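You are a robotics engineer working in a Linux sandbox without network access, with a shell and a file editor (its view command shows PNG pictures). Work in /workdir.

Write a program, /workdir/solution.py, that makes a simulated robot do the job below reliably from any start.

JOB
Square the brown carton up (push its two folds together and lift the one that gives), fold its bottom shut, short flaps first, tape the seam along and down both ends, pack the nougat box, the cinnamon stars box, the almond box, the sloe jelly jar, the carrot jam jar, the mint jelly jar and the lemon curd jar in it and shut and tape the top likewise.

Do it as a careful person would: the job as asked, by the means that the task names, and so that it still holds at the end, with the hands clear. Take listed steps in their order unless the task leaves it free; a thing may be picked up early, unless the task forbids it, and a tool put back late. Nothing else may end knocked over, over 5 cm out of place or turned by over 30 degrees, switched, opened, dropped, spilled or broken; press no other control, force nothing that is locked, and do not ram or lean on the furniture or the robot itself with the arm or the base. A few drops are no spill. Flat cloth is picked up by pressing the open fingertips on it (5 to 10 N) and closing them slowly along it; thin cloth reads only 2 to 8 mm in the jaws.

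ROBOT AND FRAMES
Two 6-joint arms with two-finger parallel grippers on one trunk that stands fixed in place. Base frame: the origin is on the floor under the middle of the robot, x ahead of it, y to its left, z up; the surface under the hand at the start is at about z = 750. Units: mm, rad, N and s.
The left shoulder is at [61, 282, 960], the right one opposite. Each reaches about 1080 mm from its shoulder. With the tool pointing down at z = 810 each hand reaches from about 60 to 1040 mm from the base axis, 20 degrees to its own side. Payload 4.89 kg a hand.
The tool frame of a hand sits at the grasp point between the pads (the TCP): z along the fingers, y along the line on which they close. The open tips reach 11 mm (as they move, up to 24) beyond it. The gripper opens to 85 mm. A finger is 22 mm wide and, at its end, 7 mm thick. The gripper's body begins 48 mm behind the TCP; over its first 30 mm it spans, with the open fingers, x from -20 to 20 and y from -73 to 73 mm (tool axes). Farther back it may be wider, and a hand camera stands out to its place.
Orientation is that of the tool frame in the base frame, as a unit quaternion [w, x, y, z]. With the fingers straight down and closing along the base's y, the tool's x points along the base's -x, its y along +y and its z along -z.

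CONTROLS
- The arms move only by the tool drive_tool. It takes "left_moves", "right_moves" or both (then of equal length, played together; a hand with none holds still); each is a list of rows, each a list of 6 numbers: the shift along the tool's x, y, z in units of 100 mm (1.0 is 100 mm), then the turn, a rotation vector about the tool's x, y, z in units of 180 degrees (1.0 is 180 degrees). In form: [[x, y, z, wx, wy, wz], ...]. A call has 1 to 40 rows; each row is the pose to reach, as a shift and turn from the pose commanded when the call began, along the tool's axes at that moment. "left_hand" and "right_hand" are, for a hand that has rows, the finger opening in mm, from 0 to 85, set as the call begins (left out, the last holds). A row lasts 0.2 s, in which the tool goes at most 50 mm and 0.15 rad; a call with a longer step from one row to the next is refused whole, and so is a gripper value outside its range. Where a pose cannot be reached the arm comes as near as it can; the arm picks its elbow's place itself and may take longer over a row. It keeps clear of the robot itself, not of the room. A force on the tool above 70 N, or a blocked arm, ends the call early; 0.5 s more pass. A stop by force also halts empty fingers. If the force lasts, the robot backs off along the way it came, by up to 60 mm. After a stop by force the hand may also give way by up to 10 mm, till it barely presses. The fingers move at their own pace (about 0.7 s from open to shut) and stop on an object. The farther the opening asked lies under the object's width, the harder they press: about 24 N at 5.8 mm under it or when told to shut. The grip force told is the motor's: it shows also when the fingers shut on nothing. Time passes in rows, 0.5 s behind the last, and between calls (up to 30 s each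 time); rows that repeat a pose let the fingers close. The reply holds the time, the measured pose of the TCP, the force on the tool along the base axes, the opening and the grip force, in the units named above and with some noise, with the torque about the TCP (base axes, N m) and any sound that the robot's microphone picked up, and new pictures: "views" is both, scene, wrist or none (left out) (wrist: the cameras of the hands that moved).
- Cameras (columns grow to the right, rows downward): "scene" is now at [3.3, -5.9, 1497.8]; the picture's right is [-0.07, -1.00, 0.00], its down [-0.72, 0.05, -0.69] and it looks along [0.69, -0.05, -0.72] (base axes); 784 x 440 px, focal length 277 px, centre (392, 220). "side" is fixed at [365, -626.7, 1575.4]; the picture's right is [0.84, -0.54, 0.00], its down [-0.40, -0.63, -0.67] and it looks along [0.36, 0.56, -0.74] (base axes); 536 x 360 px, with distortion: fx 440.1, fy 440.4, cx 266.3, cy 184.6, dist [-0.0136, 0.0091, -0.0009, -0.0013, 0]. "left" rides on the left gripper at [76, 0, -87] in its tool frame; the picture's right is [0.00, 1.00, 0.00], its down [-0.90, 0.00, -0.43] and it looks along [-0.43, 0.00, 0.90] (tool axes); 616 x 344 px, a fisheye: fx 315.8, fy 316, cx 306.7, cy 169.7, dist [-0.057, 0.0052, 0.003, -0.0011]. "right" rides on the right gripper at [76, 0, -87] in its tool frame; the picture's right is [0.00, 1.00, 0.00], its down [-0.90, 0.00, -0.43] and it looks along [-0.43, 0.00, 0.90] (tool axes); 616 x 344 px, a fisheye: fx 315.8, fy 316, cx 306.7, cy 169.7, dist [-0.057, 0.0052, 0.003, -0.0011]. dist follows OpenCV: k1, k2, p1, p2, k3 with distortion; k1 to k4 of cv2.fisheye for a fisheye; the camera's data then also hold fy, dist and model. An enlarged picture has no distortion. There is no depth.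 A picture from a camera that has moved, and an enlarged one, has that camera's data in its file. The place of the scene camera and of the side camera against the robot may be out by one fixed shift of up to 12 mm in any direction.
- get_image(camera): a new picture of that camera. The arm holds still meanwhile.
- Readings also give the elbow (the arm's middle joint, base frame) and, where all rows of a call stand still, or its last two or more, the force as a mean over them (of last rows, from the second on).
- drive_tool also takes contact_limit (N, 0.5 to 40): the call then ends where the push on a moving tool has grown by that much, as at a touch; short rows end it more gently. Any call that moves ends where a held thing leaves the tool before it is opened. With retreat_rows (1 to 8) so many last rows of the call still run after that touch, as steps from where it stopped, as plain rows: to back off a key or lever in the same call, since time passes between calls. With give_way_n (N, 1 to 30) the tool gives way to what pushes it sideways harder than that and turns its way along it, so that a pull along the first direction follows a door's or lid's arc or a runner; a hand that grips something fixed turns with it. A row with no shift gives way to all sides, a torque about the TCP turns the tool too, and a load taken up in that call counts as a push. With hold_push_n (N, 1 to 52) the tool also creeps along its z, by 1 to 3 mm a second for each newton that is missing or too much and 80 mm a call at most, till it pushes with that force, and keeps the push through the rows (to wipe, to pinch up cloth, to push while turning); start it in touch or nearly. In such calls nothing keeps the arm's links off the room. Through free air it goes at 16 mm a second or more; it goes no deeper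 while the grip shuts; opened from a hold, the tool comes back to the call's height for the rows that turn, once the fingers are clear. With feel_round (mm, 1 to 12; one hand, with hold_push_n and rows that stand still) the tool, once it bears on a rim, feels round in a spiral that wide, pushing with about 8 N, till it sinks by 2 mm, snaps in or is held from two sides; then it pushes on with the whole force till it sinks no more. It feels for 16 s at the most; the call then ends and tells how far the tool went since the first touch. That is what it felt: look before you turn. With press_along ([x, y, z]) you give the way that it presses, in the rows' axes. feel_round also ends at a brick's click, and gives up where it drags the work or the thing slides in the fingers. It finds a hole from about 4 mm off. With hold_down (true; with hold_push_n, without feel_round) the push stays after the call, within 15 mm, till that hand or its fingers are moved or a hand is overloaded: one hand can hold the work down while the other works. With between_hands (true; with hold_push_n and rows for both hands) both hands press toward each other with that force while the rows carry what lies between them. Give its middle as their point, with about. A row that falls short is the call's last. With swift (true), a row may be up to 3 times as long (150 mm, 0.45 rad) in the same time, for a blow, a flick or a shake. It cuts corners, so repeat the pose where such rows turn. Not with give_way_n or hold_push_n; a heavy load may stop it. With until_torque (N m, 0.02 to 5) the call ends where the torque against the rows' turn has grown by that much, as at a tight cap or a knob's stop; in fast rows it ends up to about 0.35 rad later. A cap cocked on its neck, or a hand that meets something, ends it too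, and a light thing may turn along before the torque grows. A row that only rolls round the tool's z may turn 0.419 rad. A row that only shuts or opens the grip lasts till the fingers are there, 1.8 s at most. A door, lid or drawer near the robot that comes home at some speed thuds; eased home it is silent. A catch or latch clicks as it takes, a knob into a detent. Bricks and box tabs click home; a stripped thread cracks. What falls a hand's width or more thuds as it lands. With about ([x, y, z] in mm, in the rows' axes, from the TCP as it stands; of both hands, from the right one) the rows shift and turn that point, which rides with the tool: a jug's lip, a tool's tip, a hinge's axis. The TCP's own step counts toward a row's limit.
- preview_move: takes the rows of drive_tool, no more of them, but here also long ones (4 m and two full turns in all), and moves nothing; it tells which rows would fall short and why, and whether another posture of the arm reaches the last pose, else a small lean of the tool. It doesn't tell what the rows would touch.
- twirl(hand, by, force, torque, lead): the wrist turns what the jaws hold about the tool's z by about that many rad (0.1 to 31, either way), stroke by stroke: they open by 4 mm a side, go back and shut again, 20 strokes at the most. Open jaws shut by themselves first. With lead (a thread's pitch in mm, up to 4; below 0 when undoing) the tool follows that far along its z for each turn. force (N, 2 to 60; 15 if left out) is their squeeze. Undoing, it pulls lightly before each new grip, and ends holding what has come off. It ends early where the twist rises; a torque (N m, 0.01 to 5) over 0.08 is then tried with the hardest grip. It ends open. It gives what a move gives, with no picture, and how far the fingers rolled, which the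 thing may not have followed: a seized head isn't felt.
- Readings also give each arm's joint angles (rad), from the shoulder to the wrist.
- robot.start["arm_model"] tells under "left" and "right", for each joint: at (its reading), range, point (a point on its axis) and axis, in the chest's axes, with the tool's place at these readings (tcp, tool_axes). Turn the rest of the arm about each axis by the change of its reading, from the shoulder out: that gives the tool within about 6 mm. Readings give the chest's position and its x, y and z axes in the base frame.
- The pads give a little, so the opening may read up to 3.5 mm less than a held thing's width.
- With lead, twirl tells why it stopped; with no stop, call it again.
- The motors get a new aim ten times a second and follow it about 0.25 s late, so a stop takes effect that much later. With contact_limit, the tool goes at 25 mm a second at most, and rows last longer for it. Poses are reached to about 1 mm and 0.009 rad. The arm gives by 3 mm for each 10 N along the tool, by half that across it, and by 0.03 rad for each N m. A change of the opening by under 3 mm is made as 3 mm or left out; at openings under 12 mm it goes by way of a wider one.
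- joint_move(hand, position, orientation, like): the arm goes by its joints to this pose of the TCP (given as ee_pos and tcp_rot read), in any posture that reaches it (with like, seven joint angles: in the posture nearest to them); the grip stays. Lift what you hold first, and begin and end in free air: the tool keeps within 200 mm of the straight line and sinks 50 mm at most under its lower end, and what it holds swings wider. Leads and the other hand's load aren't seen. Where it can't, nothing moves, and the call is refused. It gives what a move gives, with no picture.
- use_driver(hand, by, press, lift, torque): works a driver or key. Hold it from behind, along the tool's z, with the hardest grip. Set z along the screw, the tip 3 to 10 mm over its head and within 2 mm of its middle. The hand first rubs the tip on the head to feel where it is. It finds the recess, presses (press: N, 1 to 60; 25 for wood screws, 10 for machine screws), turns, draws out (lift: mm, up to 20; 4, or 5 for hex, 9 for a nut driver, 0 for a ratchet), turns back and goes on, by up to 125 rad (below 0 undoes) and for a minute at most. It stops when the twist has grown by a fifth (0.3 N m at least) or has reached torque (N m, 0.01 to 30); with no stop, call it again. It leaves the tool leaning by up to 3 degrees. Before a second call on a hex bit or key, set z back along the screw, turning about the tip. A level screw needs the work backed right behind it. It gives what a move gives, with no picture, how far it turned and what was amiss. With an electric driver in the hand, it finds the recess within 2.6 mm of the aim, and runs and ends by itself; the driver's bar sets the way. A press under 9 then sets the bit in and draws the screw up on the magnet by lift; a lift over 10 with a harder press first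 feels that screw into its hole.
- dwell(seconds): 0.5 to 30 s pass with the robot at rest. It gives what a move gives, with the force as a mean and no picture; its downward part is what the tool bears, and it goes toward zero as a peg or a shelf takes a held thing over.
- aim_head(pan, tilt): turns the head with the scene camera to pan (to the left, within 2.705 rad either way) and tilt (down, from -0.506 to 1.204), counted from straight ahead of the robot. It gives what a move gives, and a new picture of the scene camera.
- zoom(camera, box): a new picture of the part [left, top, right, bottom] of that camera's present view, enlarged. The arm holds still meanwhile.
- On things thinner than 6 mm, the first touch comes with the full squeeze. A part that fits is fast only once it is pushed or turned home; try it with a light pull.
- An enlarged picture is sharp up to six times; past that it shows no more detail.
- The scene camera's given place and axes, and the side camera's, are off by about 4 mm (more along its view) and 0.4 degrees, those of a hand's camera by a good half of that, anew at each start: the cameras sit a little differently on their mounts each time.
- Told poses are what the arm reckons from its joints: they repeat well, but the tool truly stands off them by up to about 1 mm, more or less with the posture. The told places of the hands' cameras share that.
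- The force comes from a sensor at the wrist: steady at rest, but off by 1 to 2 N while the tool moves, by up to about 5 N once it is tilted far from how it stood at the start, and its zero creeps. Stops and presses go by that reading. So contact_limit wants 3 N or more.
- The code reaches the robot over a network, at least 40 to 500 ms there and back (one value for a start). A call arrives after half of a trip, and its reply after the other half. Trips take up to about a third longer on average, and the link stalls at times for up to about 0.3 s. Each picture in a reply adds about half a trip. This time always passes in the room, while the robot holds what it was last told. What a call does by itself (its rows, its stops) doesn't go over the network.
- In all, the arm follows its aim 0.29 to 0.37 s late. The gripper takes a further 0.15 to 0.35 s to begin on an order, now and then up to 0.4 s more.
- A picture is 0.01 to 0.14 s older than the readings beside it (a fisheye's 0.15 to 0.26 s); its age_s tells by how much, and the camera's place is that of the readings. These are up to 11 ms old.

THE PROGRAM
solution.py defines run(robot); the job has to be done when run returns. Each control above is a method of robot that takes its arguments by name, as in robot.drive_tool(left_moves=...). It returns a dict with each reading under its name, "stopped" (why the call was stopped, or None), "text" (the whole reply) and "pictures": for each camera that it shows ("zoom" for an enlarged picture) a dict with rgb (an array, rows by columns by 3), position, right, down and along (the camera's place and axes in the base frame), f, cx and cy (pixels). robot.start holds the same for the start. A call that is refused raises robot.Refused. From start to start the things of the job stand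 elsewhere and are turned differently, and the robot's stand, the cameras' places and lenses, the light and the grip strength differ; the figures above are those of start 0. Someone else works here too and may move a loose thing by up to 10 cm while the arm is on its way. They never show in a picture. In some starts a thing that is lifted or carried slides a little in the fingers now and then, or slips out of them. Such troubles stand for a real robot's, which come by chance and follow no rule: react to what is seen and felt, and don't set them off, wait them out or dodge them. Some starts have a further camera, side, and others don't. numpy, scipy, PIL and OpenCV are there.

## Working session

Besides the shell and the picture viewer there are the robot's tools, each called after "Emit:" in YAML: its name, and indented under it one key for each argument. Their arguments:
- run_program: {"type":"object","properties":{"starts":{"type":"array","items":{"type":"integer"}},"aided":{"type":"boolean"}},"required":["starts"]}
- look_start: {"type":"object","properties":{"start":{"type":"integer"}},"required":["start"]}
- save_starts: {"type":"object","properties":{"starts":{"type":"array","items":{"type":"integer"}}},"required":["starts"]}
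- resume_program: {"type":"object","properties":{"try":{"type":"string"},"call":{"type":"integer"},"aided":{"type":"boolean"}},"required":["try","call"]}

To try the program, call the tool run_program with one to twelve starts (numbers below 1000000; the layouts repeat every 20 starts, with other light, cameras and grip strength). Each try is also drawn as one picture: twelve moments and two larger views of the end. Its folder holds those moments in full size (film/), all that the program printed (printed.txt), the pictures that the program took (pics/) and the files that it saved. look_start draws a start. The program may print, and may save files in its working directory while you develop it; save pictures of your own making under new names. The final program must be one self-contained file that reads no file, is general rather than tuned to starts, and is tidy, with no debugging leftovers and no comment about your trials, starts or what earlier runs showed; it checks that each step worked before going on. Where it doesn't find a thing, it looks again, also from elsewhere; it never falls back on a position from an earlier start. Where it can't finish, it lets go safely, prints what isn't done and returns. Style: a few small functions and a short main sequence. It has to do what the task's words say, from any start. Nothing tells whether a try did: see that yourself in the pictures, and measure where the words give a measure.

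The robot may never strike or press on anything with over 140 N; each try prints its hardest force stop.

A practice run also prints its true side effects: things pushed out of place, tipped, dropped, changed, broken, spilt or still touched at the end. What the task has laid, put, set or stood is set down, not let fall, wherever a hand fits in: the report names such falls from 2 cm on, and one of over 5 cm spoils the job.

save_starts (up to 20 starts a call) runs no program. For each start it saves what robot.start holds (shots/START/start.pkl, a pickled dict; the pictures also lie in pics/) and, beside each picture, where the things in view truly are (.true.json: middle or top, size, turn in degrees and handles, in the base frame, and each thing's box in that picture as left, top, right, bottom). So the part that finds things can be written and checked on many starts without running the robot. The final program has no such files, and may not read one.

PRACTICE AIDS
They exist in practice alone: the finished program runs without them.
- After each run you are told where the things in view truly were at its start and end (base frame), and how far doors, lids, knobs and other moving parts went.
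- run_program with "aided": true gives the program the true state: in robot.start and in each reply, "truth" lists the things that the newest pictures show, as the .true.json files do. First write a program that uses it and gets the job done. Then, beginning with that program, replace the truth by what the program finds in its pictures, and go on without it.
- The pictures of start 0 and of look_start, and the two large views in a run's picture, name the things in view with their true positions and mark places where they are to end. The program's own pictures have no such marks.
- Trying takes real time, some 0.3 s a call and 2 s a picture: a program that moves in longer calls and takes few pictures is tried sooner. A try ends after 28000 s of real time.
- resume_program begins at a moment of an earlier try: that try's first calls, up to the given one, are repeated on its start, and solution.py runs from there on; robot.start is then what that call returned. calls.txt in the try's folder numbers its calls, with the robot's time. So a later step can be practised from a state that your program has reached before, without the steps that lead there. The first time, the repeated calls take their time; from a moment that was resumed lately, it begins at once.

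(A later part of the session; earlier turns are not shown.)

View /workdir/v/m.png

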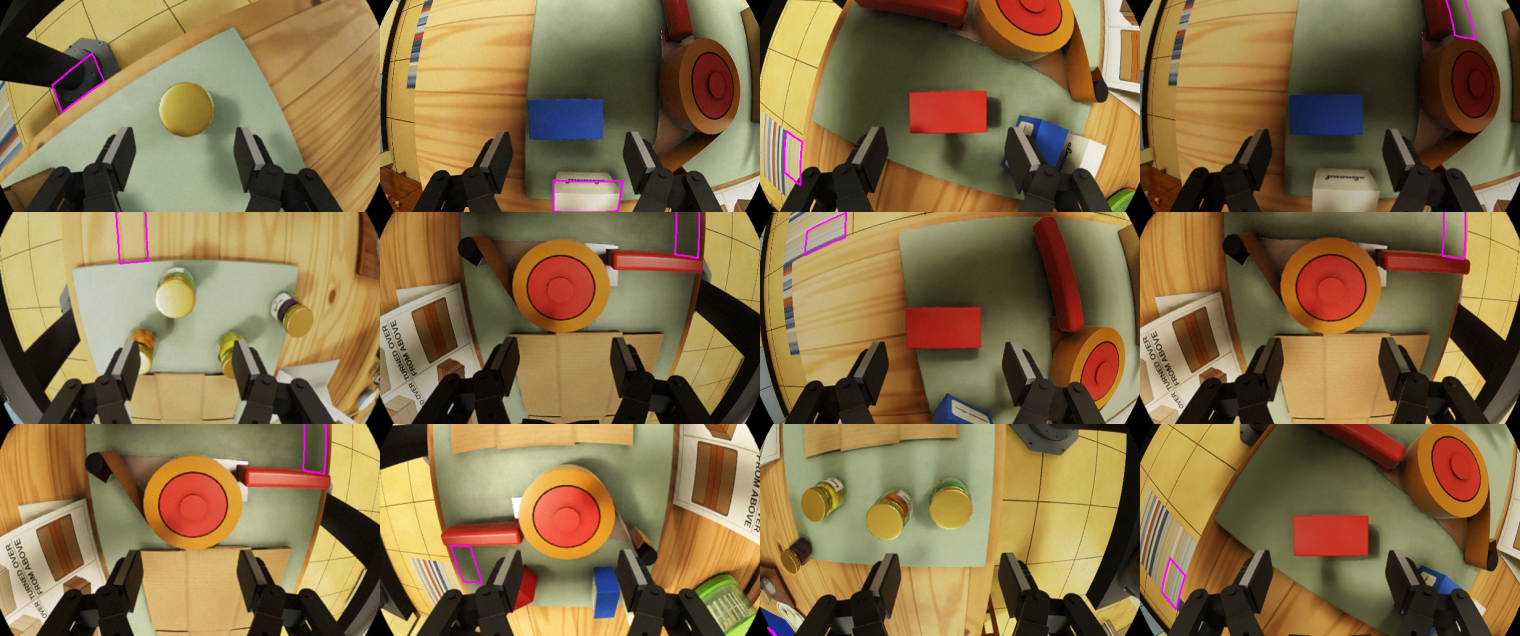

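```bash
cd /workdir && ls && wc -l n/* && cat mk.sh
```

```text
__pycache__
clr.py
data.py
depth.py
depth2.py
dev
fake.py
fake2.py
gaps.py
geo.py
mk.sh
mont.py
n
off.py
old
old2
old3
old4
old5
old6
packopt.py
pics
pr.py
runs
shots
solution.py
start0
t1.py
t10.py
t11.py
t2.py
t3.py
t4.py
t5.py
t6.py
t7.py
t8.py
t9.py
t_al.py
t_al2.py
t_al3.py
t_al4.py
t_both.sh
t_far.py
t_gun.py
t_lie.py
t_lie2.py
t_lie3.py
t_lie4.py
t_lie5.py
t_mv.py
t_s1.py
t_s2.py
t_s3.py
t_show.py
t_sq.py
t_survey.py
t_way.py
tf.py
tf2.py
tv.py
v
   61 n/dbg.py
  136 n/eyes.py
  183 n/lib.py
   50 n/main.py
  121 n/open.py
  179 n/pack.py
   37 n/pv.py
   13 n/pv2.py
   17 n/pv3.py
   24 n/pv4.py
  228 n/see.py
  192 n/shut.py
   89 n/spy.py
   59 n/x1.py
   59 n/x10.py
   47 n/x11.py
   42 n/x2.py
   29 n/x3.py
   35 n/x4.py
   41 n/x5.py
   20 n/x6.py
   26 n/x7.py
   26 n/x9.py
    9 n/xf.py
 1723 total
#!/bin/bash
cd /workdir; cat "${@/#/n/}" > solution.py; python3 -m py_compile solution.py
```

```bash
cd /workdir && cat n/lib.py n/see.py
```

```text
"""Two arms set a flat carton up, tape its bottom, pack it, and shut and tape its top."""
import re
from collections import namedtuple
from contextlib import suppress
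from functools import partial
from itertools import chain, product

import cv2
import numpy as np
from scipy.optimize import linear_sum_assignment
from scipy.spatial.transform import Rotation

HANDS = ('left', 'right')
SIDE = {'left': 1, 'right': -1}
BOARD = 762
BOXES = ('nougat box', 'cinnamon stars box', 'almond box')
JARS = ('sloe jelly jar', 'carrot jam jar', 'mint jelly jar', 'lemon curd jar')
GUN = 'tape gun'
HEIGHT = {**dict.fromkeys(BOXES, 60), **dict.fromkeys(JARS, 64), GUN: 53}


class Failed(Exception):
    """A step did not work."""


def require(condition, trouble):
    if not condition:
        raise Failed(trouble)


# ---------------------------------------------------------------- poses (4 x 4, mm and degrees)

inv, norm = np.linalg.inv, np.linalg.norm


def shift(x=0.0, y=0.0, z=0.0):
    pose = np.eye(4)
    pose[:3, 3] = x, y, z
    return pose


def turn(axis, degrees):
    pose = np.eye(4)
    pose[:3, :3] = Rotation.from_euler(axis, degrees, degrees=True).as_matrix()
    return pose


def sin(degrees):
    return np.sin(np.radians(degrees))


def cos(degrees):
    return np.cos(np.radians(degrees))


def yaw_of(pose):
    return np.degrees(np.arctan2(pose[1, 0], pose[0, 0]))


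def is_lying(pose):
    return pose[2, 2] < 0.5


def apart(a, b):
    return norm((a - b)[:3, 3])


def rotvec(a, b):
    return Rotation.from_matrix(a[:3, :3].T @ b[:3, :3]).as_rotvec()


def blend(a, b, part):
    pose = a.copy()
    pose[:3, 3] += part * (b - a)[:3, 3]
    pose[:3, :3] = a[:3, :3] @ Rotation.from_rotvec(part * rotvec(a, b)).as_matrix()
    return pose


def tip(opening=0):
    """From the fingertips back to the TCP."""
    return shift(z=13 * (opening / 85) ** 2 - 24)


DOWN = turn('y', 180)
PARKED = {hand: shift(540, 20 + 340 * side, 1130) @ turn('z', -60 * side) @ DOWN for hand, side in SIDE.items()}


def unwound(start, end):
    """The way from one downward pose to another on which the wrist does not wind up."""
    a, b = (yaw_of(pose @ DOWN) for pose in (start, end))
    return [shift(*(start + end)[:3, 3] / 2) @ turn('z', (a + b) / 2) @ DOWN] * int(abs(a - b) > 150) + [end]


# ---------------------------------------------------------------- the two arms

class Arms:
    def __init__(self, robot):
        self.robot, self.reply = robot, robot.start
        self.aim = {hand: self.pose(hand) for hand in HANDS}
        self.carrying = set()
        self.heard = ''

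    def pose(self, hand):
        pose = shift(*self.reply[hand + '_ee_pos'])
        pose[:3, :3] = Rotation.from_quat(np.roll(self.reply[hand + '_tcp_rot'], -1)).as_matrix()
        return pose

    def force(self, hand):
        return np.array(self.reply[hand + '_ft_force'])

    def width(self, hand):
        return self.reply[hand + '_gripper_width']

    def moved(self, hand, x=0.0, y=0.0, z=0.0):
        return shift(x, y, z) @ self.aim[hand]

    def move(self, left=None, right=None, grip=None, step=48, **options):
        """Take the hands through their poses side by side; true if a touch ended the move."""
        goals = {hand: np.reshape(poses, (-1, 4, 4)) for hand, poses in zip(HANDS, (left, right)) if poses is not None}
        rows = {hand: [self.aim[hand]] for hand in goals}
        for k in range(max(map(len, goals.values()))):
            legs = {hand: (rows[hand][-1], poses[min(k, len(poses) - 1)]) for hand, poses in goals.items()}
            count = int(max(max(apart(a, b) / step, norm(rotvec(a, b)) / 0.145) for a, b in legs.values())) + 1
            for hand, (a, b) in legs.items():
                rows[hand] += [blend(a, b, (i + 1) / count) for i in range(count)]
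        options.update({hand + '_hand': float(opening) for hand, opening in (grip or {}).items()})
        return any(self.drive({hand: poses[first:first + 40] for hand, poses in rows.items()}, options)
                   for first in range(1, len(rows[hand]), 40))

    def drive(self, rows, options):
        moves = {hand + '_moves': [[*map(float, (inv(self.aim[hand]) @ pose)[:3, 3] / 100),
                                    *map(float, rotvec(self.aim[hand], pose) / np.pi)] for pose in poses]
                 for hand, poses in rows.items()}
        self.reply = self.robot.drive_tool(**moves, **options)
        text, stopped = self.reply['text'], self.reply['stopped'] or ''
        self.heard += ' '.join(re.findall('heard: .*', text))
        touched = 'as much as was asked' in stopped
        short = 'out of reach' in text and max(apart(self.pose(hand), poses[-1]) for hand, poses in rows.items())
        for hand, poses in rows.items():
            self.aim[hand] = poses[-1].copy()
            if touched:
                self.aim[hand][:3, 3] = self.pose(hand)[:3, 3]
        if short > 3 or stopped and not touched:
            self.aim = {hand: self.pose(hand) for hand in HANDS}
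        parted = re.search(r'row (\d+) \((\w+) hand\): the held thing left', stopped)
        if parted and parted[2] not in self.carrying:      # fingertips that only pressed on something came off it
            return self.move(**{hand: poses[int(parted[1]) - 1:] for hand, poses in rows.items()}, **options)
        if parted:
            self.carrying.remove(parted[2])
        require(touched or not stopped, stopped)
        require(touched or short < 15, 'a pose was out of reach')
        return touched

    def grip(self, **openings):
        self.move(**{hand: [self.aim[hand]] * 3 for hand in openings}, grip=openings)

    def settle(self, *hands):
        """Let hands that are in free air come to rest, and go on from where they truly are."""
        self.reply = self.robot.dwell(seconds=0.5)
        for hand in hands:
            self.aim[hand] = shift(*(self.pose(hand) - self.aim[hand])[:3, 3]) @ self.aim[hand]

    def park(self, *hands):
        """Go straight up clear of the work, then aside, out of the scene camera's view."""
        ways = {hand: [self.moved(hand, z=max(0, 1020 - self.aim[hand][2, 3])), *unwound(self.aim[hand], PARKED[hand])]
                for hand in hands if apart(self.aim[hand], PARKED[hand]) > 5}
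        if ways:
            self.move(**ways)

    def close_in(self, hand, near, grasp):
        """Go the last bit to a grasp by feel, in case something is in the way."""
        self.move(**{hand: [near, grasp]}, contact_limit=6)
        require(apart(self.pose(hand), grasp) < 4, 'the fingers met something on their way')

    def press_down(self, hand, newtons):
        """Go down till the hand bears on the work with about that force."""
        for _ in range(4):
            missing = newtons - self.force(hand)[2]
            if abs(missing) < 0.2 * newtons:
                return
            self.move(**{hand: [self.moved(hand, z=-np.clip(0.35 * missing, -5, 5))] * 2})
        require(self.force(hand)[2] > newtons / 2, 'the hand found nothing to press on')

# ---------------------------------------------------------------- pictures

class View:
    """A picture with its camera, and the direction and strength of its edges."""

    def __init__(self, picture, correction=np.eye(4)):
        self.camera = picture
        self.eye = (correction @ [*picture['position'], 1])[:3]
        self.axes = np.array([picture[axis] for axis in ('right', 'down', 'along')]) @ correction[:3, :3].T
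        self.logs = np.log(cv2.GaussianBlur(picture['rgb'].astype(np.float32), (0, 0), 0.9) + 12)
        bright = self.logs.mean(axis=2, keepdims=True)
        channels = np.dstack([bright, 1.5 * (self.logs - bright)])
        slope = cv2.Sobel(channels, -1, 1, 0) / 8 + 1j * cv2.Sobel(channels, -1, 0, 1) / 8
        doubled = (slope ** 2).sum(axis=2)
        nearby = cv2.dilate(np.abs(doubled), np.ones((5, 5)))
        doubled /= nearby + 0.04 * np.sqrt(nearby) + 1e-9
        self.edges = np.dstack([doubled.real, doubled.imag]).astype(np.float32)
        self.fisheye = picture.get('model') == 'fisheye'

    def pixels(self, points):
        """Where points are in the picture, as column + 1j * row."""
        camera = self.camera
        x, y, z = np.moveaxis((points - self.eye) @ self.axes.T, -1, 0)
        scale = 1 / np.maximum(z, 1)
        if self.fisheye:
            off_axis = np.hypot(x, y) + 1e-9
            angle = np.arctan2(off_axis, z).clip(max=1.5)
            scale = angle * np.polyval([*camera['dist'][::-1], 1], angle ** 2) / off_axis
        return camera['cx'] + camera['f'] * x * scale + 1j * (camera['cy'] + camera.get('fy', camera['f']) * y * scale)

    def read(self, image, pixels):
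        rows = np.pad(pixels.ravel(), (0, -pixels.size % 1024)).reshape(-1, 1024)
        values = cv2.remap(image, rows.real.astype(np.float32), rows.imag.astype(np.float32), cv2.INTER_LINEAR)
        return values.reshape(-1, image.shape[2])[:pixels.size].reshape(*pixels.shape, -1)

    def tint(self, points):
        """How much redder (real part) and bluer (imaginary part) than green the points look."""
        return self.read(self.logs, self.pixels(points)) @ [1, -1 - 1j, 1j]

    def coloured(self, points, colour):
        hue, leeway, palest, deepest = colour
        tint = self.tint(points) * np.exp(-1j * np.radians(hue))
        return (abs(np.angle(tint, deg=True)) < leeway) & (abs(tint) > palest) & (abs(tint) < deepest)

    def agreement(self, points, ways, blur):
        """How plainly an edge runs through each point along its way; blur in mm."""
        pixels = self.pixels(points)
        way = (self.pixels(points + ways) - pixels) ** 2
        sigma = max(0.5, blur * self.camera['f'] / norm(points.reshape(-1, 3)[0] - self.eye))
        edges = self.read(cv2.GaussianBlur(self.edges, (0, 0), sigma), pixels)
        return -(edges[..., 0] * way.real + edges[..., 1] * way.imag) / (np.abs(way) + 1e-12)

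    def frames(self, points):
        pixels, (height, width) = self.pixels(points), self.edges.shape[:2]
        return (abs(pixels.real / width - 0.5) < 0.49) & (abs(pixels.imag / height - 0.5) < 0.49)

    def shows(self, points, panels):
        """Which points are in the picture and behind none of the panels."""
        u, v = panels[:, 1] - panels[:, 0], panels[:, -1] - panels[:, 0]
        to_panel = np.linalg.pinv(np.stack([u, v, np.cross(u, v)], axis=1))
        start, sight = (points - panels[:, :1]) @ to_panel, (self.eye - points) @ to_panel
        part = -start[..., 2] / (sight[..., 2] + 1e-15)
        hit = (start + part[..., None] * sight)[..., :2]
        hidden = ((part > 0.006) & (np.abs(hit - 0.5).max(axis=-1) < 0.5)).any(axis=0)
        return ~hidden & self.frames(points)


def dots(panels):
    """Points along the borders of panels, and the border's direction at each."""
    sides = np.roll(panels, -1, axis=-2) - panels
    count = 32 // panels.shape[-2]
    points = panels[..., None, :] + sides[..., None, :] * (np.arange(count)[:, None] + 0.5) / count
    ways = np.broadcast_to(sides[..., None, :] / 50, points.shape)
    return points.reshape(len(panels), -1, 3), ways.reshape(len(panels), -1, 3)


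def fit(view, shape, guesses, spread, blur=5):
    """The values near the guesses for which shape's outline lies best on the picture's edges, and how well."""
    random = np.random.default_rng(0)
    best, spread = np.atleast_2d(guesses).astype(float), np.array(spread, float)
    for stage in range(10):
        tries = best[np.arange(len(best) + 400) % len(best)]
        mixed = (tries - random.permutation(tries)) * 0.7 * (stage * spread > 0)
        tries[len(best):] += (mixed + spread * random.uniform(-1, 1, tries.shape))[len(best):]
        panels = shape(tries)
        points, ways = dots(panels)
        shown = view.shows(points[0], panels[0])
        if shown.mean() < 0.3:
            return best[0], 0
        scores = view.agreement(points[:, shown], ways[:, shown], blur).mean(axis=1)
        best, spread, blur = tries[np.argsort(-scores)[:20]], spread * 0.65, blur * 0.78
    return best[0], scores.max()


def placed(values, local):
    """local moved and turned by each row of values: x, y, z and yaw come first there."""
    x, y, z, yaw = values.T[:4, :, None, None]
    ground = (local[..., 0] + 1j * local[..., 1]) * np.exp(1j * np.radians(yaw)) + x + 1j * y
    return np.stack([ground.real, ground.imag, local[..., 2] + z + 0 * ground.real], axis=-1)


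def ring(radius):
    angles = np.arange(16) * 22.5
    return 1.01 * radius * np.c_[cos(angles), sin(angles), 0 * angles]


def oblong(length, width):
    corners = np.array([(-1, -1, 0), (1, -1, 0), (1, 1, 0), (-1, 1, 0), (-1, -1, 0)]) * [length / 2, width / 2, 0]
    return np.concatenate([np.linspace(a, b, 4, endpoint=False) for a, b in zip(corners, corners[1:])])


def saddle(radius, start, end):
    """The upper half of a cylinder that lies along y."""
    angles = np.linspace(-90, 90, 8)
    arc = radius * np.c_[sin(angles), 0 * angles, cos(angles)]
    return np.r_[arc + [0, start, 0], arc[::-1] + [0, end, 0]]


def carton_panels(values, posture):
    """Walls and flaps. values: x, y, z under the middle, yaw, the walls' angle, and how far the right,
    far, left and near upper flaps are folded. posture: 'lying', 'bottom up' or 'upright'."""
    short = 72.5 * np.exp(1j * np.radians(values[:, 4:5]))
    start = np.array([-105, 105, 105, -105]) + np.array([-1, -1, 1, 1]) * short
    end = np.roll(start, -1, axis=1)
    out = -1j * (end - start) / abs(end - start)
    a, b, hinge = start + 2.8 * out, end + 2.8 * out, np.array([48, 44, 48, 44]) + 0 * out.real
    ground, up = [np.stack([a, b, b, a], -1)], [np.stack([-hinge, -hinge, hinge, hinge], -1)]
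    a, b = a + 2j * out, b - 2j * out
    for sign, fold in ((1, values[:, 5:9]), (-1, 0))[:1 if posture == 'upright' else 2]:
        reach, rim = -75.5 * sin(fold) * out, hinge + 2 * abs(sin(fold))
        ground.append(np.stack([a, b, b + reach, a + reach], -1))
        up.append(sign * np.stack([rim, rim] + [rim + 75.5 * cos(fold)] * 2, -1))
    ground, up = np.hstack(ground), np.hstack(up)
    if posture == 'lying':
        return placed(values, np.stack([-up, -ground.real, ground.imag + short.imag[..., None] + 3], -1))
    return placed(values, np.stack([ground.real, ground.imag, up + (50 if posture == 'upright' else 121.5)], -1))


def grid(middle, radius, step):
    steps = np.arange(-radius, radius + 1, step)
    x, y = (a.ravel() for a in np.meshgrid(steps, steps))
    return (np.c_[x, y, 0 * x] + middle)[np.hypot(x, y) <= radius]


# Colours: hue, its leeway, least and most depth.
RED, BLUE, WHITE, GOLD = (-12, 16, 0.6, 3), (127, 30, 0.3, 3), (-65, 30, 0, 0.4), (-75, 11, 0.7, 1.3)
CARD = (-67, 14, 0.25, 0.95)
FILLINGS = dict(zip(JARS, ((10, 50, 0.1, 0.6), (-55, 11, 0.8, 3), (-125, 25, 0.45, 3), (-88, 9, 0.7, 3))))
PAPERS = dict(zip(BOXES, (RED, BLUE, WHITE)))
# A thing seen from above: outlines, coloured patches, the pose of its top, the headings to try,
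# how well the colours have to fit, and how well the outlines in the scene camera and in a hand's.
Model = namedtuple('Model', 'outlines patches top headings share scores')


def standing(name):
    up = np.array([0, 0, HEIGHT[name]])
    if name == GUN:
        handle = up + [-125, -26.3, -10]
        return Model([ring(55) + up, ring(38) + up, oblong(132, 21) + handle],
                     [(np.r_[ring(28) + up, oblong(100, 6) + handle], RED)], shift(*up), range(0, 360, 3), 0.7, (0.25, 0.32))
    if name in JARS:
        return Model([ring(22.3) + up], [(ring(15.6) + up, GOLD)], shift(*up), [0], 0.7, (0.28, 0.28))
    return Model([oblong(62, 34) + up], [(np.r_[oblong(48, 26), oblong(22, 12)] + up, PAPERS[name])], shift(*up),
                 range(0, 180, 12), 0.7, (0.35, 0.42) if PAPERS[name] is WHITE else (0.28, 0.32))


def lying(name):
    if name in JARS:
        return Model([saddle(22.5, -43, -32) + [0, 0, 25], saddle(21.5, -19, 18) + [0, 0, 25]],
                     [(oblong(26, 22) + [0, 0, 42], FILLINGS[name]), (oblong(26, 4) + [0, -37, 44], GOLD)],
                     shift(0, -43, 25) @ turn('x', 90), range(0, 360, 12), 0.3, (0.25, 0.25))
    return Model([oblong(62, 60) + [0, 0, 34], oblong(50, 33) + [0, 0, 34]],
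                 [(np.r_[oblong(48, 5) + [0, 23, 34], oblong(48, 5) + [0, -23, 34]], PAPERS[name])],
                 shift(0, -30, 17) @ turn('x', 90), range(0, 180, 12), 0.7, (0.3, 0.28))


def fit_thing(view, model, guesses, depth=0):
    """The pose of a thing's top, and by how much its outlines fit better than they have to."""
    shape = partial(placed, local=np.array(model.outlines))
    values, score = fit(view, shape, guesses, [3, 3, depth, 4 * (len(model.headings) > 1)], 2.5)
    return shift(*values[:3]) @ turn('z', values[3]) @ model.top, score - model.scores[view.fisheye]


def refit_thing(view, name, top, within=12, depth=0):
    """A thing close to where it was seen before, or None; its colour may be lost in a glare."""
    model = lying(name) if is_lying(top) else standing(name)
    foot = top @ inv(model.top)
    spots = np.r_[foot[None, :3, 3], grid(foot[:3, 3], within, 3)]
    seen, margin = fit_thing(view, model, np.c_[spots, [yaw_of(foot)] * len(spots)], depth)
    return seen if margin > 0 and apart(seen, top) < within + depth + 4 else None


def find_thing(view, model, spots):
    """Like fit_thing, for a thing on whichever of the spots has its colours best."""
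    def guess(spots, headings):
        guesses = np.c_[np.repeat(spots, len(headings), axis=0), np.tile(headings, len(spots))]
        return guesses, [view.coloured(placed(guesses, points[None]), colour).mean(axis=(1, 2)) for points, colour in model.patches]

    spots = spots[guess(spots, [0])[1][0] > 0.4 * model.share] if len(spots) else spots
    if not len(spots):
        return None, -1
    guesses, shares = guess(spots, model.headings)
    shares = np.min(shares, axis=0)
    return fit_thing(view, model, guesses[shares > (model.share + 0.2) * shares.max()]) if shares.max() > model.share else (None, -1)


def name_jars(view, lids):
    """Tell the jars apart by what shows through the glass."""
    glass = np.array([(-24 * cos(a), 24 * sin(a), z) for a in range(-70, 71, 10) for z in range(-56, -21, 4)])
    shares = [[view.coloured(lid[:3, 3] + glass, FILLINGS[name]).mean() for lid in lids] for name in JARS]
    return {name: lids[k] for name, k in zip(JARS, linear_sum_assignment(np.sqrt(shares), maximize=True)[1])}


def fit_carton(view, posture, guess, within, turns):
    """The values of carton_panels near a guess, and how well they fit."""
    shape = partial(carton_panels, posture=posture)
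    guesses = np.array([(*spot, guess[3] + a, *guess[4:]) for spot in grid(guess[:3], within, 10) for a in turns])
    brown = view.coloured(shape(guesses).mean(axis=2), CARD).mean(axis=1)
    values, _ = fit(view, shape, np.r_[[guess], guesses[np.argsort(-brown)[:3000]]], [7, 7, 0, 4, 8, 0, 0, 0, 0])
    return fit(view, shape, values, [2, 2, 0, 1, 1.5] + [3 * (posture != 'lying')] * 4, 2)


def camera_error(view, seen, true):
    """The turn and shift of a camera by which its lines of sight to two seen points meet the true ones."""
    twist = turn('z', np.angle(complex(*(true[1] - true[0])[:2]) / complex(*(seen[1] - seen[0])[:2]), deg=True))
    eye, *seen = (twist[:3, :3] @ point for point in (view.eye, *seen))
    across = [np.eye(3) - np.outer(point - eye, point - eye) / norm(point - eye) ** 2 for point in seen]
    return shift(*np.linalg.solve(sum(across), sum(a @ (t - s) for a, t, s in zip(across, true, seen)))) @ twist
```

```bash
cd /workdir && cat n/eyes.py n/open.py
```

```text
# ---------------------------------------------------------------- finding things

# How far the right, far, left and near upper flaps stand folded.
OPEN, SPREAD, CREASED, SHUT = (0, 0, 0, 0), (-35, 0, -35, 0), (45, 88, 50, 88), (90, 90, 90, 90)
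# States of the carton: posture, the walls' angle, flaps.
FLAT, TUBE, STANDING = ('lying', 2, OPEN), ('lying', 35, OPEN), ('bottom up', 90, OPEN)


class Eyes:
    """The cameras, and where they last saw the carton and the loose things."""

    def __init__(self, arms):
        self.arms, self.robot = arms, arms.robot
        self.head = View(self.robot.start['pictures']['scene'])
        self.correction, self.offset = np.eye(4), {hand: np.zeros(3) for hand in HANDS}
        self.carton, self.state, self.angle = shift(600, 0, BOARD), FLAT, 0
        self.things, self.borrowed, self.home, self.spots = {}, {}, None, []

    def scene(self, half=190):
        """An enlarged picture round the carton, that many mm up and down from it."""
        middle, (height, width) = self.carton[:3, 3] + [0, 0, 90], self.head.edges.shape[:2]
        centre = self.head.pixels(middle)
        corner = half * self.head.camera['f'] / norm(middle - self.head.eye) * (width / height + 1j)
        box = [int(np.clip(part, 0, most)) for pixel in (centre - corner, centre + corner)
               for part, most in ((pixel.real, width), (pixel.imag, height))]
        return View(self.robot.zoom(camera='scene', box=box)['pictures']['zoom'], self.correction)

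    def hand(self, hand):
        self.arms.settle(hand)
        picture = self.robot.get_image(camera=hand)['pictures'][hand]
        return View(picture, shift(*self.arms.pose(hand)[:3, :3] @ self.offset[hand]))

    def top(self):
        """The middle of the face that is to be shut, x along its seam."""
        return self.carton @ shift(z=100 if self.state[0] == 'upright' else 171)

    def flaps(self, *folds):
        return [(self.state[0], 90, fold) for fold in folds]

    def find_carton(self, *states):
        """Find the carton; true if it is in the first of the states, and not in one of the others."""
        for half, within, turns in ((190, 60, range(-14, 15, 7)), (330, 240, range(-42, 43, 7))):
            view, place = self.scene(half), (*self.carton[:3, 3], yaw_of(self.carton))
            fits = [fit_carton(view, posture, (*place, angle, *folds), within, turns) for posture, angle, folds in states]
            best = np.argmax([score + 0.02 * (k == 0) for k, (_, score) in enumerate(fits)])
            values, score = fits[best]
            if score > 0.22:
                self.carton, self.state, self.angle = shift(*values[:3]) @ turn('z', values[3]), states[best], values[4]
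                return best == 0
        raise Failed('the carton was not found')

    def in_carton(self, points):
        inside = (abs((points - self.carton[:3, 3]) @ self.carton[:3, :2]) < [105, 72]).all(axis=-1)
        return inside & (self.state[0] == 'upright')

    def free_spots(self, name, view):
        """Where in this view a thing could be. Only a hand's camera looks into the carton or on the table round the board."""
        middle = self.home[:3, 3] + [10, -44.5, 0]
        spots = grid(middle, 560, 4)
        spots = spots[(abs(spots[:, 0] - middle[0]) < 220) & (self.in_carton(spots) == self.in_carton(view.eye))]
        if view.fisheye:
            spots = spots[norm((spots - view.eye)[:, :2], axis=1) < min(240, view.eye[2] - BOARD)]
            spots[:, 2] += 8 * self.in_carton(spots) - 12 * (abs(spots - middle)[:, :2] > [195, 435]).any(axis=1)
        for other in self.things.keys() - {name}:
            spots = spots[norm(spots[:, :2] - self.things[other][:2, 3], axis=1) > 50]
        values = np.array([(*self.carton[:3, 3], yaw_of(self.carton), self.angle, *self.state[2])])
        return spots[view.shows(spots + [0, 0, 55], carton_panels(values, self.state[0])[0])]

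    def seek(self, name, view):
        """Find a thing in this view; failing that, in the views of a sweep."""
        for view in chain([view], self.sweep()):
            models = [standing(name), lying(name)] if view.fisheye and name != GUN else [standing(name)]
            spots = self.free_spots(name, view)
            found, margin = max((find_thing(view, model, spots) for model in models), key=lambda result: result[1])
            if margin > 0:
                self.things[name] = found
                return
        raise Failed(f'the {name} was not found')

    def sweep(self):
        self.arms.park(*HANDS)
        yield self.scene(330)
        for x, y in ((-20, 300), (130, 300), (130, 160), (-20, 160), (-170, 160), (-170, 300)):
            self.arms.move(*(shift(self.home[0, 3] + x, self.home[1, 3] - 44 + y * SIDE[hand], 1020) @ DOWN for hand in HANDS))
            yield from map(self.hand, HANDS)
        self.arms.park('right')
        self.arms.move(shift(*self.carton[:2, 3], 1020) @ turn('y', 25) @ DOWN @ shift(-76))
        yield self.hand('left')

    def confirm(self, name, hand):
        """Look at a thing from close by; true if it still is where it was seen."""
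        view = self.hand(hand)
        seen = refit_thing(view, name, self.things[name])
        if seen is None:
            self.seek(name, view)
        else:
            self.things[name] = seen
        return seen is not None


def survey(arms, eyes):
    """Find the flat carton and all the loose things."""
    arms.park(*HANDS)
    eyes.find_carton(FLAT)
    view, eyes.things, eyes.home = eyes.scene(330), {}, eyes.carton
    for name in (GUN, *JARS, *BOXES):
        eyes.seek(name, view)
    eyes.things.update(name_jars(view, [eyes.things[name] for name in JARS]))
    eyes.spots = [eyes.things[name][:2, 3] for name in (*BOXES, *JARS)]


def calibrate(arms, eyes):
    """Each hand looks at a round thing from opposite sides, which shows where its camera and the thing truly are.
    The scene camera is then set by those two things."""
    survey(arms, eyes)
    names = {'left': min(JARS, key=lambda name: apart(eyes.things[name], shift(450, 450, BOARD))), 'right': GUN}
    before, looks = [eyes.things[name] for name in names.values()], {hand: [] for hand in HANDS}
    for heading in (-90, 90):
        over = [shift(*top[:3, 3]) @ turn('z', heading * SIDE[hand]) @ DOWN @ shift(z=-110) for hand, top in zip(HANDS, before)]
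        arms.move(*([shift(z=60) @ pose, pose] if heading < 0 else unwound(arms.aim[hand], pose) for hand, pose in zip(HANDS, over)),
                  grip={'left': 65, 'right': 65})
        for hand, top in zip(HANDS, before):
            seen = refit_thing(eyes.hand(hand), names[hand], top, 27, 7)
            require(seen is not None, f'the {names[hand]} has been moved')
            looks[hand].append((seen[:3, 3], arms.pose(hand)[:3, :3]))
    arms.park(*HANDS)
    view = eyes.scene(330)
    after = [refit_thing(view, name, eyes.things[name]) for name in names.values()]
    require(all(a is not None and apart(a, b) < 3 for a, b in zip(after, before)), 'a thing has been moved')
    true = [np.r_[(looks[hand][0][0] + looks[hand][1][0])[:2] / 2, top[2, 3]] for hand, top in zip(HANDS, before)]
    for hand, place in zip(HANDS, true):
        eyes.offset[hand] = np.mean([(place - seen) @ axes for seen, axes in looks[hand]], axis=0)
    eyes.correction = camera_error(view, [top[:3, 3] for top in after], true)


# ---------------------------------------------------------------- squaring up

def work_spot(eyes):
    """Where the carton is to stand: where it lay, and well within the reach of both hands."""
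    return shift(max(eyes.home[0, 3] - 50, 530), max(eyes.home[1, 3] - 20, 0), BOARD)


def blocks(eyes, but=None):
    """What stands in the hands' way, each as its top's middle and half its sides: loose things, and the leaflet behind."""
    return [(top, (31, 17) if name in BOXES else (25, 25) if name in JARS else (52, 52))
            for name, top in eyes.things.items() if name != but] + [(eyes.home @ shift(350, 0, 250), (100, 900))]


def room(pose, opening, others):
    """How far the hand stays from the nearest of the blocks."""
    finger = opening / 2 + 10
    corners = ((11, finger, 20), (-11, finger, 20), (14, finger + 18, -30), (-14, finger + 18, -30),
               (14, 73, -80), (-14, 73, -80), (-58, 14, -85), (-58, 14, -126), (89, 17, -81), (101, 17, -106),
               (45, 45, -200), (-45, 45, -200), (45, 45, -280), (-45, 45, -280))
    points = pose @ np.array([(x, y * side, z, 1) for x, y, z in corners for side in (1, 0, -1) if side or abs(x) > 14]).T
    return min((np.abs(p[:2].T) - half).clip(p[2:3].T).max(axis=1).min() for top, half in others for p in [inv(top) @ points])


def square_up(arms, eyes):
    """Push the two folds together and lift the right one, till the walls have been at right angles."""
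    def right_fold():
        return eyes.carton @ shift(y=-105 - 72.5 * cos(eyes.angle))

    def lifter(angle, squeeze, most=0):
        lean = np.interp(angle, [2, 25, 50, 90], [10, 18, 25, 38])
        y = 145 * cos(min(max(angle, most), 55)) - 145 * cos(angle) - 2 * sin(angle) + squeeze
        z = max(12, 4 + 145 * sin(angle)) + 2 * (angle > 60)
        return right_fold() @ shift(-20, y, z) @ turn('x', -lean) @ turn('z', 90) @ DOWN @ shift(11, 0, -14)

    def pusher(angle, squeeze, along, pitch):
        lean = np.interp(angle, [55, 90], [5, 25])
        z = 0.86 * (lean - 5) + 3.5 * abs(sin(pitch)) - 2
        y = 145 * cos(min(angle, 55)) + 210 + (4 * sin(angle) if angle < 70 else (4 - z * cos(angle)) / sin(angle))
        return (right_fold() @ shift(along, y - squeeze, 4 + z) @ turn('x', -lean) @ turn('y', pitch)
                @ turn('z', -90) @ DOWN @ shift(11, 0, -24))

    def both(angle, squeeze, up=0):
        return shift(z=up) @ pusher(angle, squeeze, *way), shift(z=up) @ lifter(angle, squeeze)

    def ease_back(angle):
        """As the walls spring back, the tube may slide to the left, where both hands reach its flaps."""
        slide = shift(y=np.interp(angle, [50, 85], [np.clip(80 - eyes.carton[1, 3], 0, 58), 0]))
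        return slide @ pusher(max(angle, 55), 0, *way), slide @ lifter(angle, (angle - 85) / 3.5, 92)

    ways = ((-20, 0), (10, 0), (-36, -20), (36, 20))      # where along the left fold to push, and with what pitch
    way = max(ways, key=lambda way: min(8, room(pusher(2, -4, *way), 0, blocks(eyes))))
    for _ in range(3):
        arms.move(*both(eyes.angle, -4, 110), grip={'left': 0, 'right': 0})
        expected = eyes.carton
        eyes.find_carton(FLAT, TUBE)
        if apart(eyes.carton, expected) < 8:
            break
    if eyes.angle > 28:
        return
    stages = [3.7, 4.3, 5, 6, 7, 8, 10, 12, 14, 17, 21, 25, 30, *np.linspace(36, 92, 11), 92]
    squeezes = np.interp(stages, [0, 6, 14, 30], [15, 11, 5, 0]) * np.interp(eyes.angle, [8, 20], [1, 0.5])
    lift = list(map(both, np.interp(stages, [2, 92], [eyes.angle, 92]), squeezes))
    try:
        arms.move(*zip(*(both(eyes.angle, -4, up) for up in (55, 25, 8, 2, 0)),
                       *(both(eyes.angle, part * squeezes[0]) for part in (0, 0.4, 0.75, 1, 1)), *lift[:14]))
        if arms.force('left')[1] - arms.force('right')[1] > 50:
            arms.move(*zip(*lift[13::-1], both(eyes.angle, -4)))
            raise Failed('the fold did not give')
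        arms.move(*zip(*lift[14:]))
        arms.move(*zip(*map(ease_back, range(85, 30, -7))))
    finally:
        arms.move([arms.moved('left', 0, 4), arms.moved('left', -20, 20, 90)],
                  [arms.moved('right', 0, -15), arms.moved('right', -20, -25, 80)])
    eyes.carton = eyes.carton @ shift(y=-20)
    eyes.find_carton(TUBE, FLAT)
    require(eyes.angle > 28, 'the carton did not open')


def stand_up(arms, eyes):
    """Take the lying tube by its short bottom flaps, crease it square and stand it bottom up."""
    def pinch(hand, frame, angle, back=0, rise=0):
        side, along = SIDE[hand], {'left': 2, 'right': -14}[hand] + rise
        return (frame @ shift(-103 - back, 105 * side) @ turn('x', 90 - angle) @ shift(0, 2 * side, along)
                @ turn('y', 0.55 * back - 45) @ DOWN)

    def both(steps):
        return [[pinch(hand, *step) for step in steps] for hand in HANDS]

    if not eyes.find_carton(TUBE, STANDING):
        return
    angle, spot = eyes.angle, work_spot(eyes)
    tube = eyes.carton @ shift(z=4 + 72.5 * sin(angle))
    left, right = both([(tube, angle, *way) for way in ((42, 25), (40, 10), (40, 10), (26, 6), (12, 2), (0, 0))])
    arms.move([shift(left[-1][0, 3] - 60, left[-1][1, 3] + 70, 930) @ turn('z', -45) @ turn('y', -30) @ DOWN] + left[:3],
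              [shift(right[-1][0, 3] - 55, right[-1][1, 3] - 50, 930) @ turn('y', -25) @ turn('z', 45) @ DOWN] + right[:3],
              grip={'left': 38, 'right': 32})
    arms.move(left[3:], right[3:], contact_limit=25)
    arms.grip(left=0, right=0)
    if apart(arms.pose('right'), right[-1]) > 10 or not all(1.5 < arms.width(hand) < 8 for hand in HANDS):
        arms.grip(left=20, right=20)
        arms.move(left[::-1], right[::-1])
        raise Failed('the fingers missed a flap')
    arms.carrying = set(HANDS)
    place = shift(-30, 0, 121) @ spot
    above = shift(z=28) @ place
    steps = [(blend(tube, above, min(1, k / 8)) @ turn('y', 7.5 * max(0, k - 2)), angle + (90 - angle) * k / 14) for k in range(1, 15)]
    steps += [(above @ turn('z', (90 - a) / 2) @ turn('y', 90), a) for a in [135] * 7 + [90]]
    arms.move(*both(steps + [(shift(z=z) @ place @ turn('y', 90), 90) for z in (18, 12)]))
    arms.move(*both([(shift(z=z) @ place @ turn('y', 90), 90) for z in (8, 4, 0, -3)]), contact_limit=4)
    arms.carrying = set()
    arms.grip(right=44)
    held = inv(place) @ arms.aim['left']
    swing = [blend(place, shift(z=121) @ spot, min(1, k / 6)) @ turn('z', 90 * k / 11) @ held for k in range(12)]
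    clear, wait = arms.moved('right', -20, -40, 90), spot @ shift(60, -190, 308) @ turn('x', 20) @ turn('z', 90) @ DOWN
    arms.move(swing, [blend(clear, wait, k / 11) for k in range(12)])
    arms.grip(left=50)
    arms.move([arms.moved('left', 0, 20, 60), arms.moved('left', -20, 110, 80)])
    eyes.carton = spot
    require(eyes.find_carton(STANDING, TUBE) and abs(eyes.angle - 90) < 15, 'the carton does not stand square')
```

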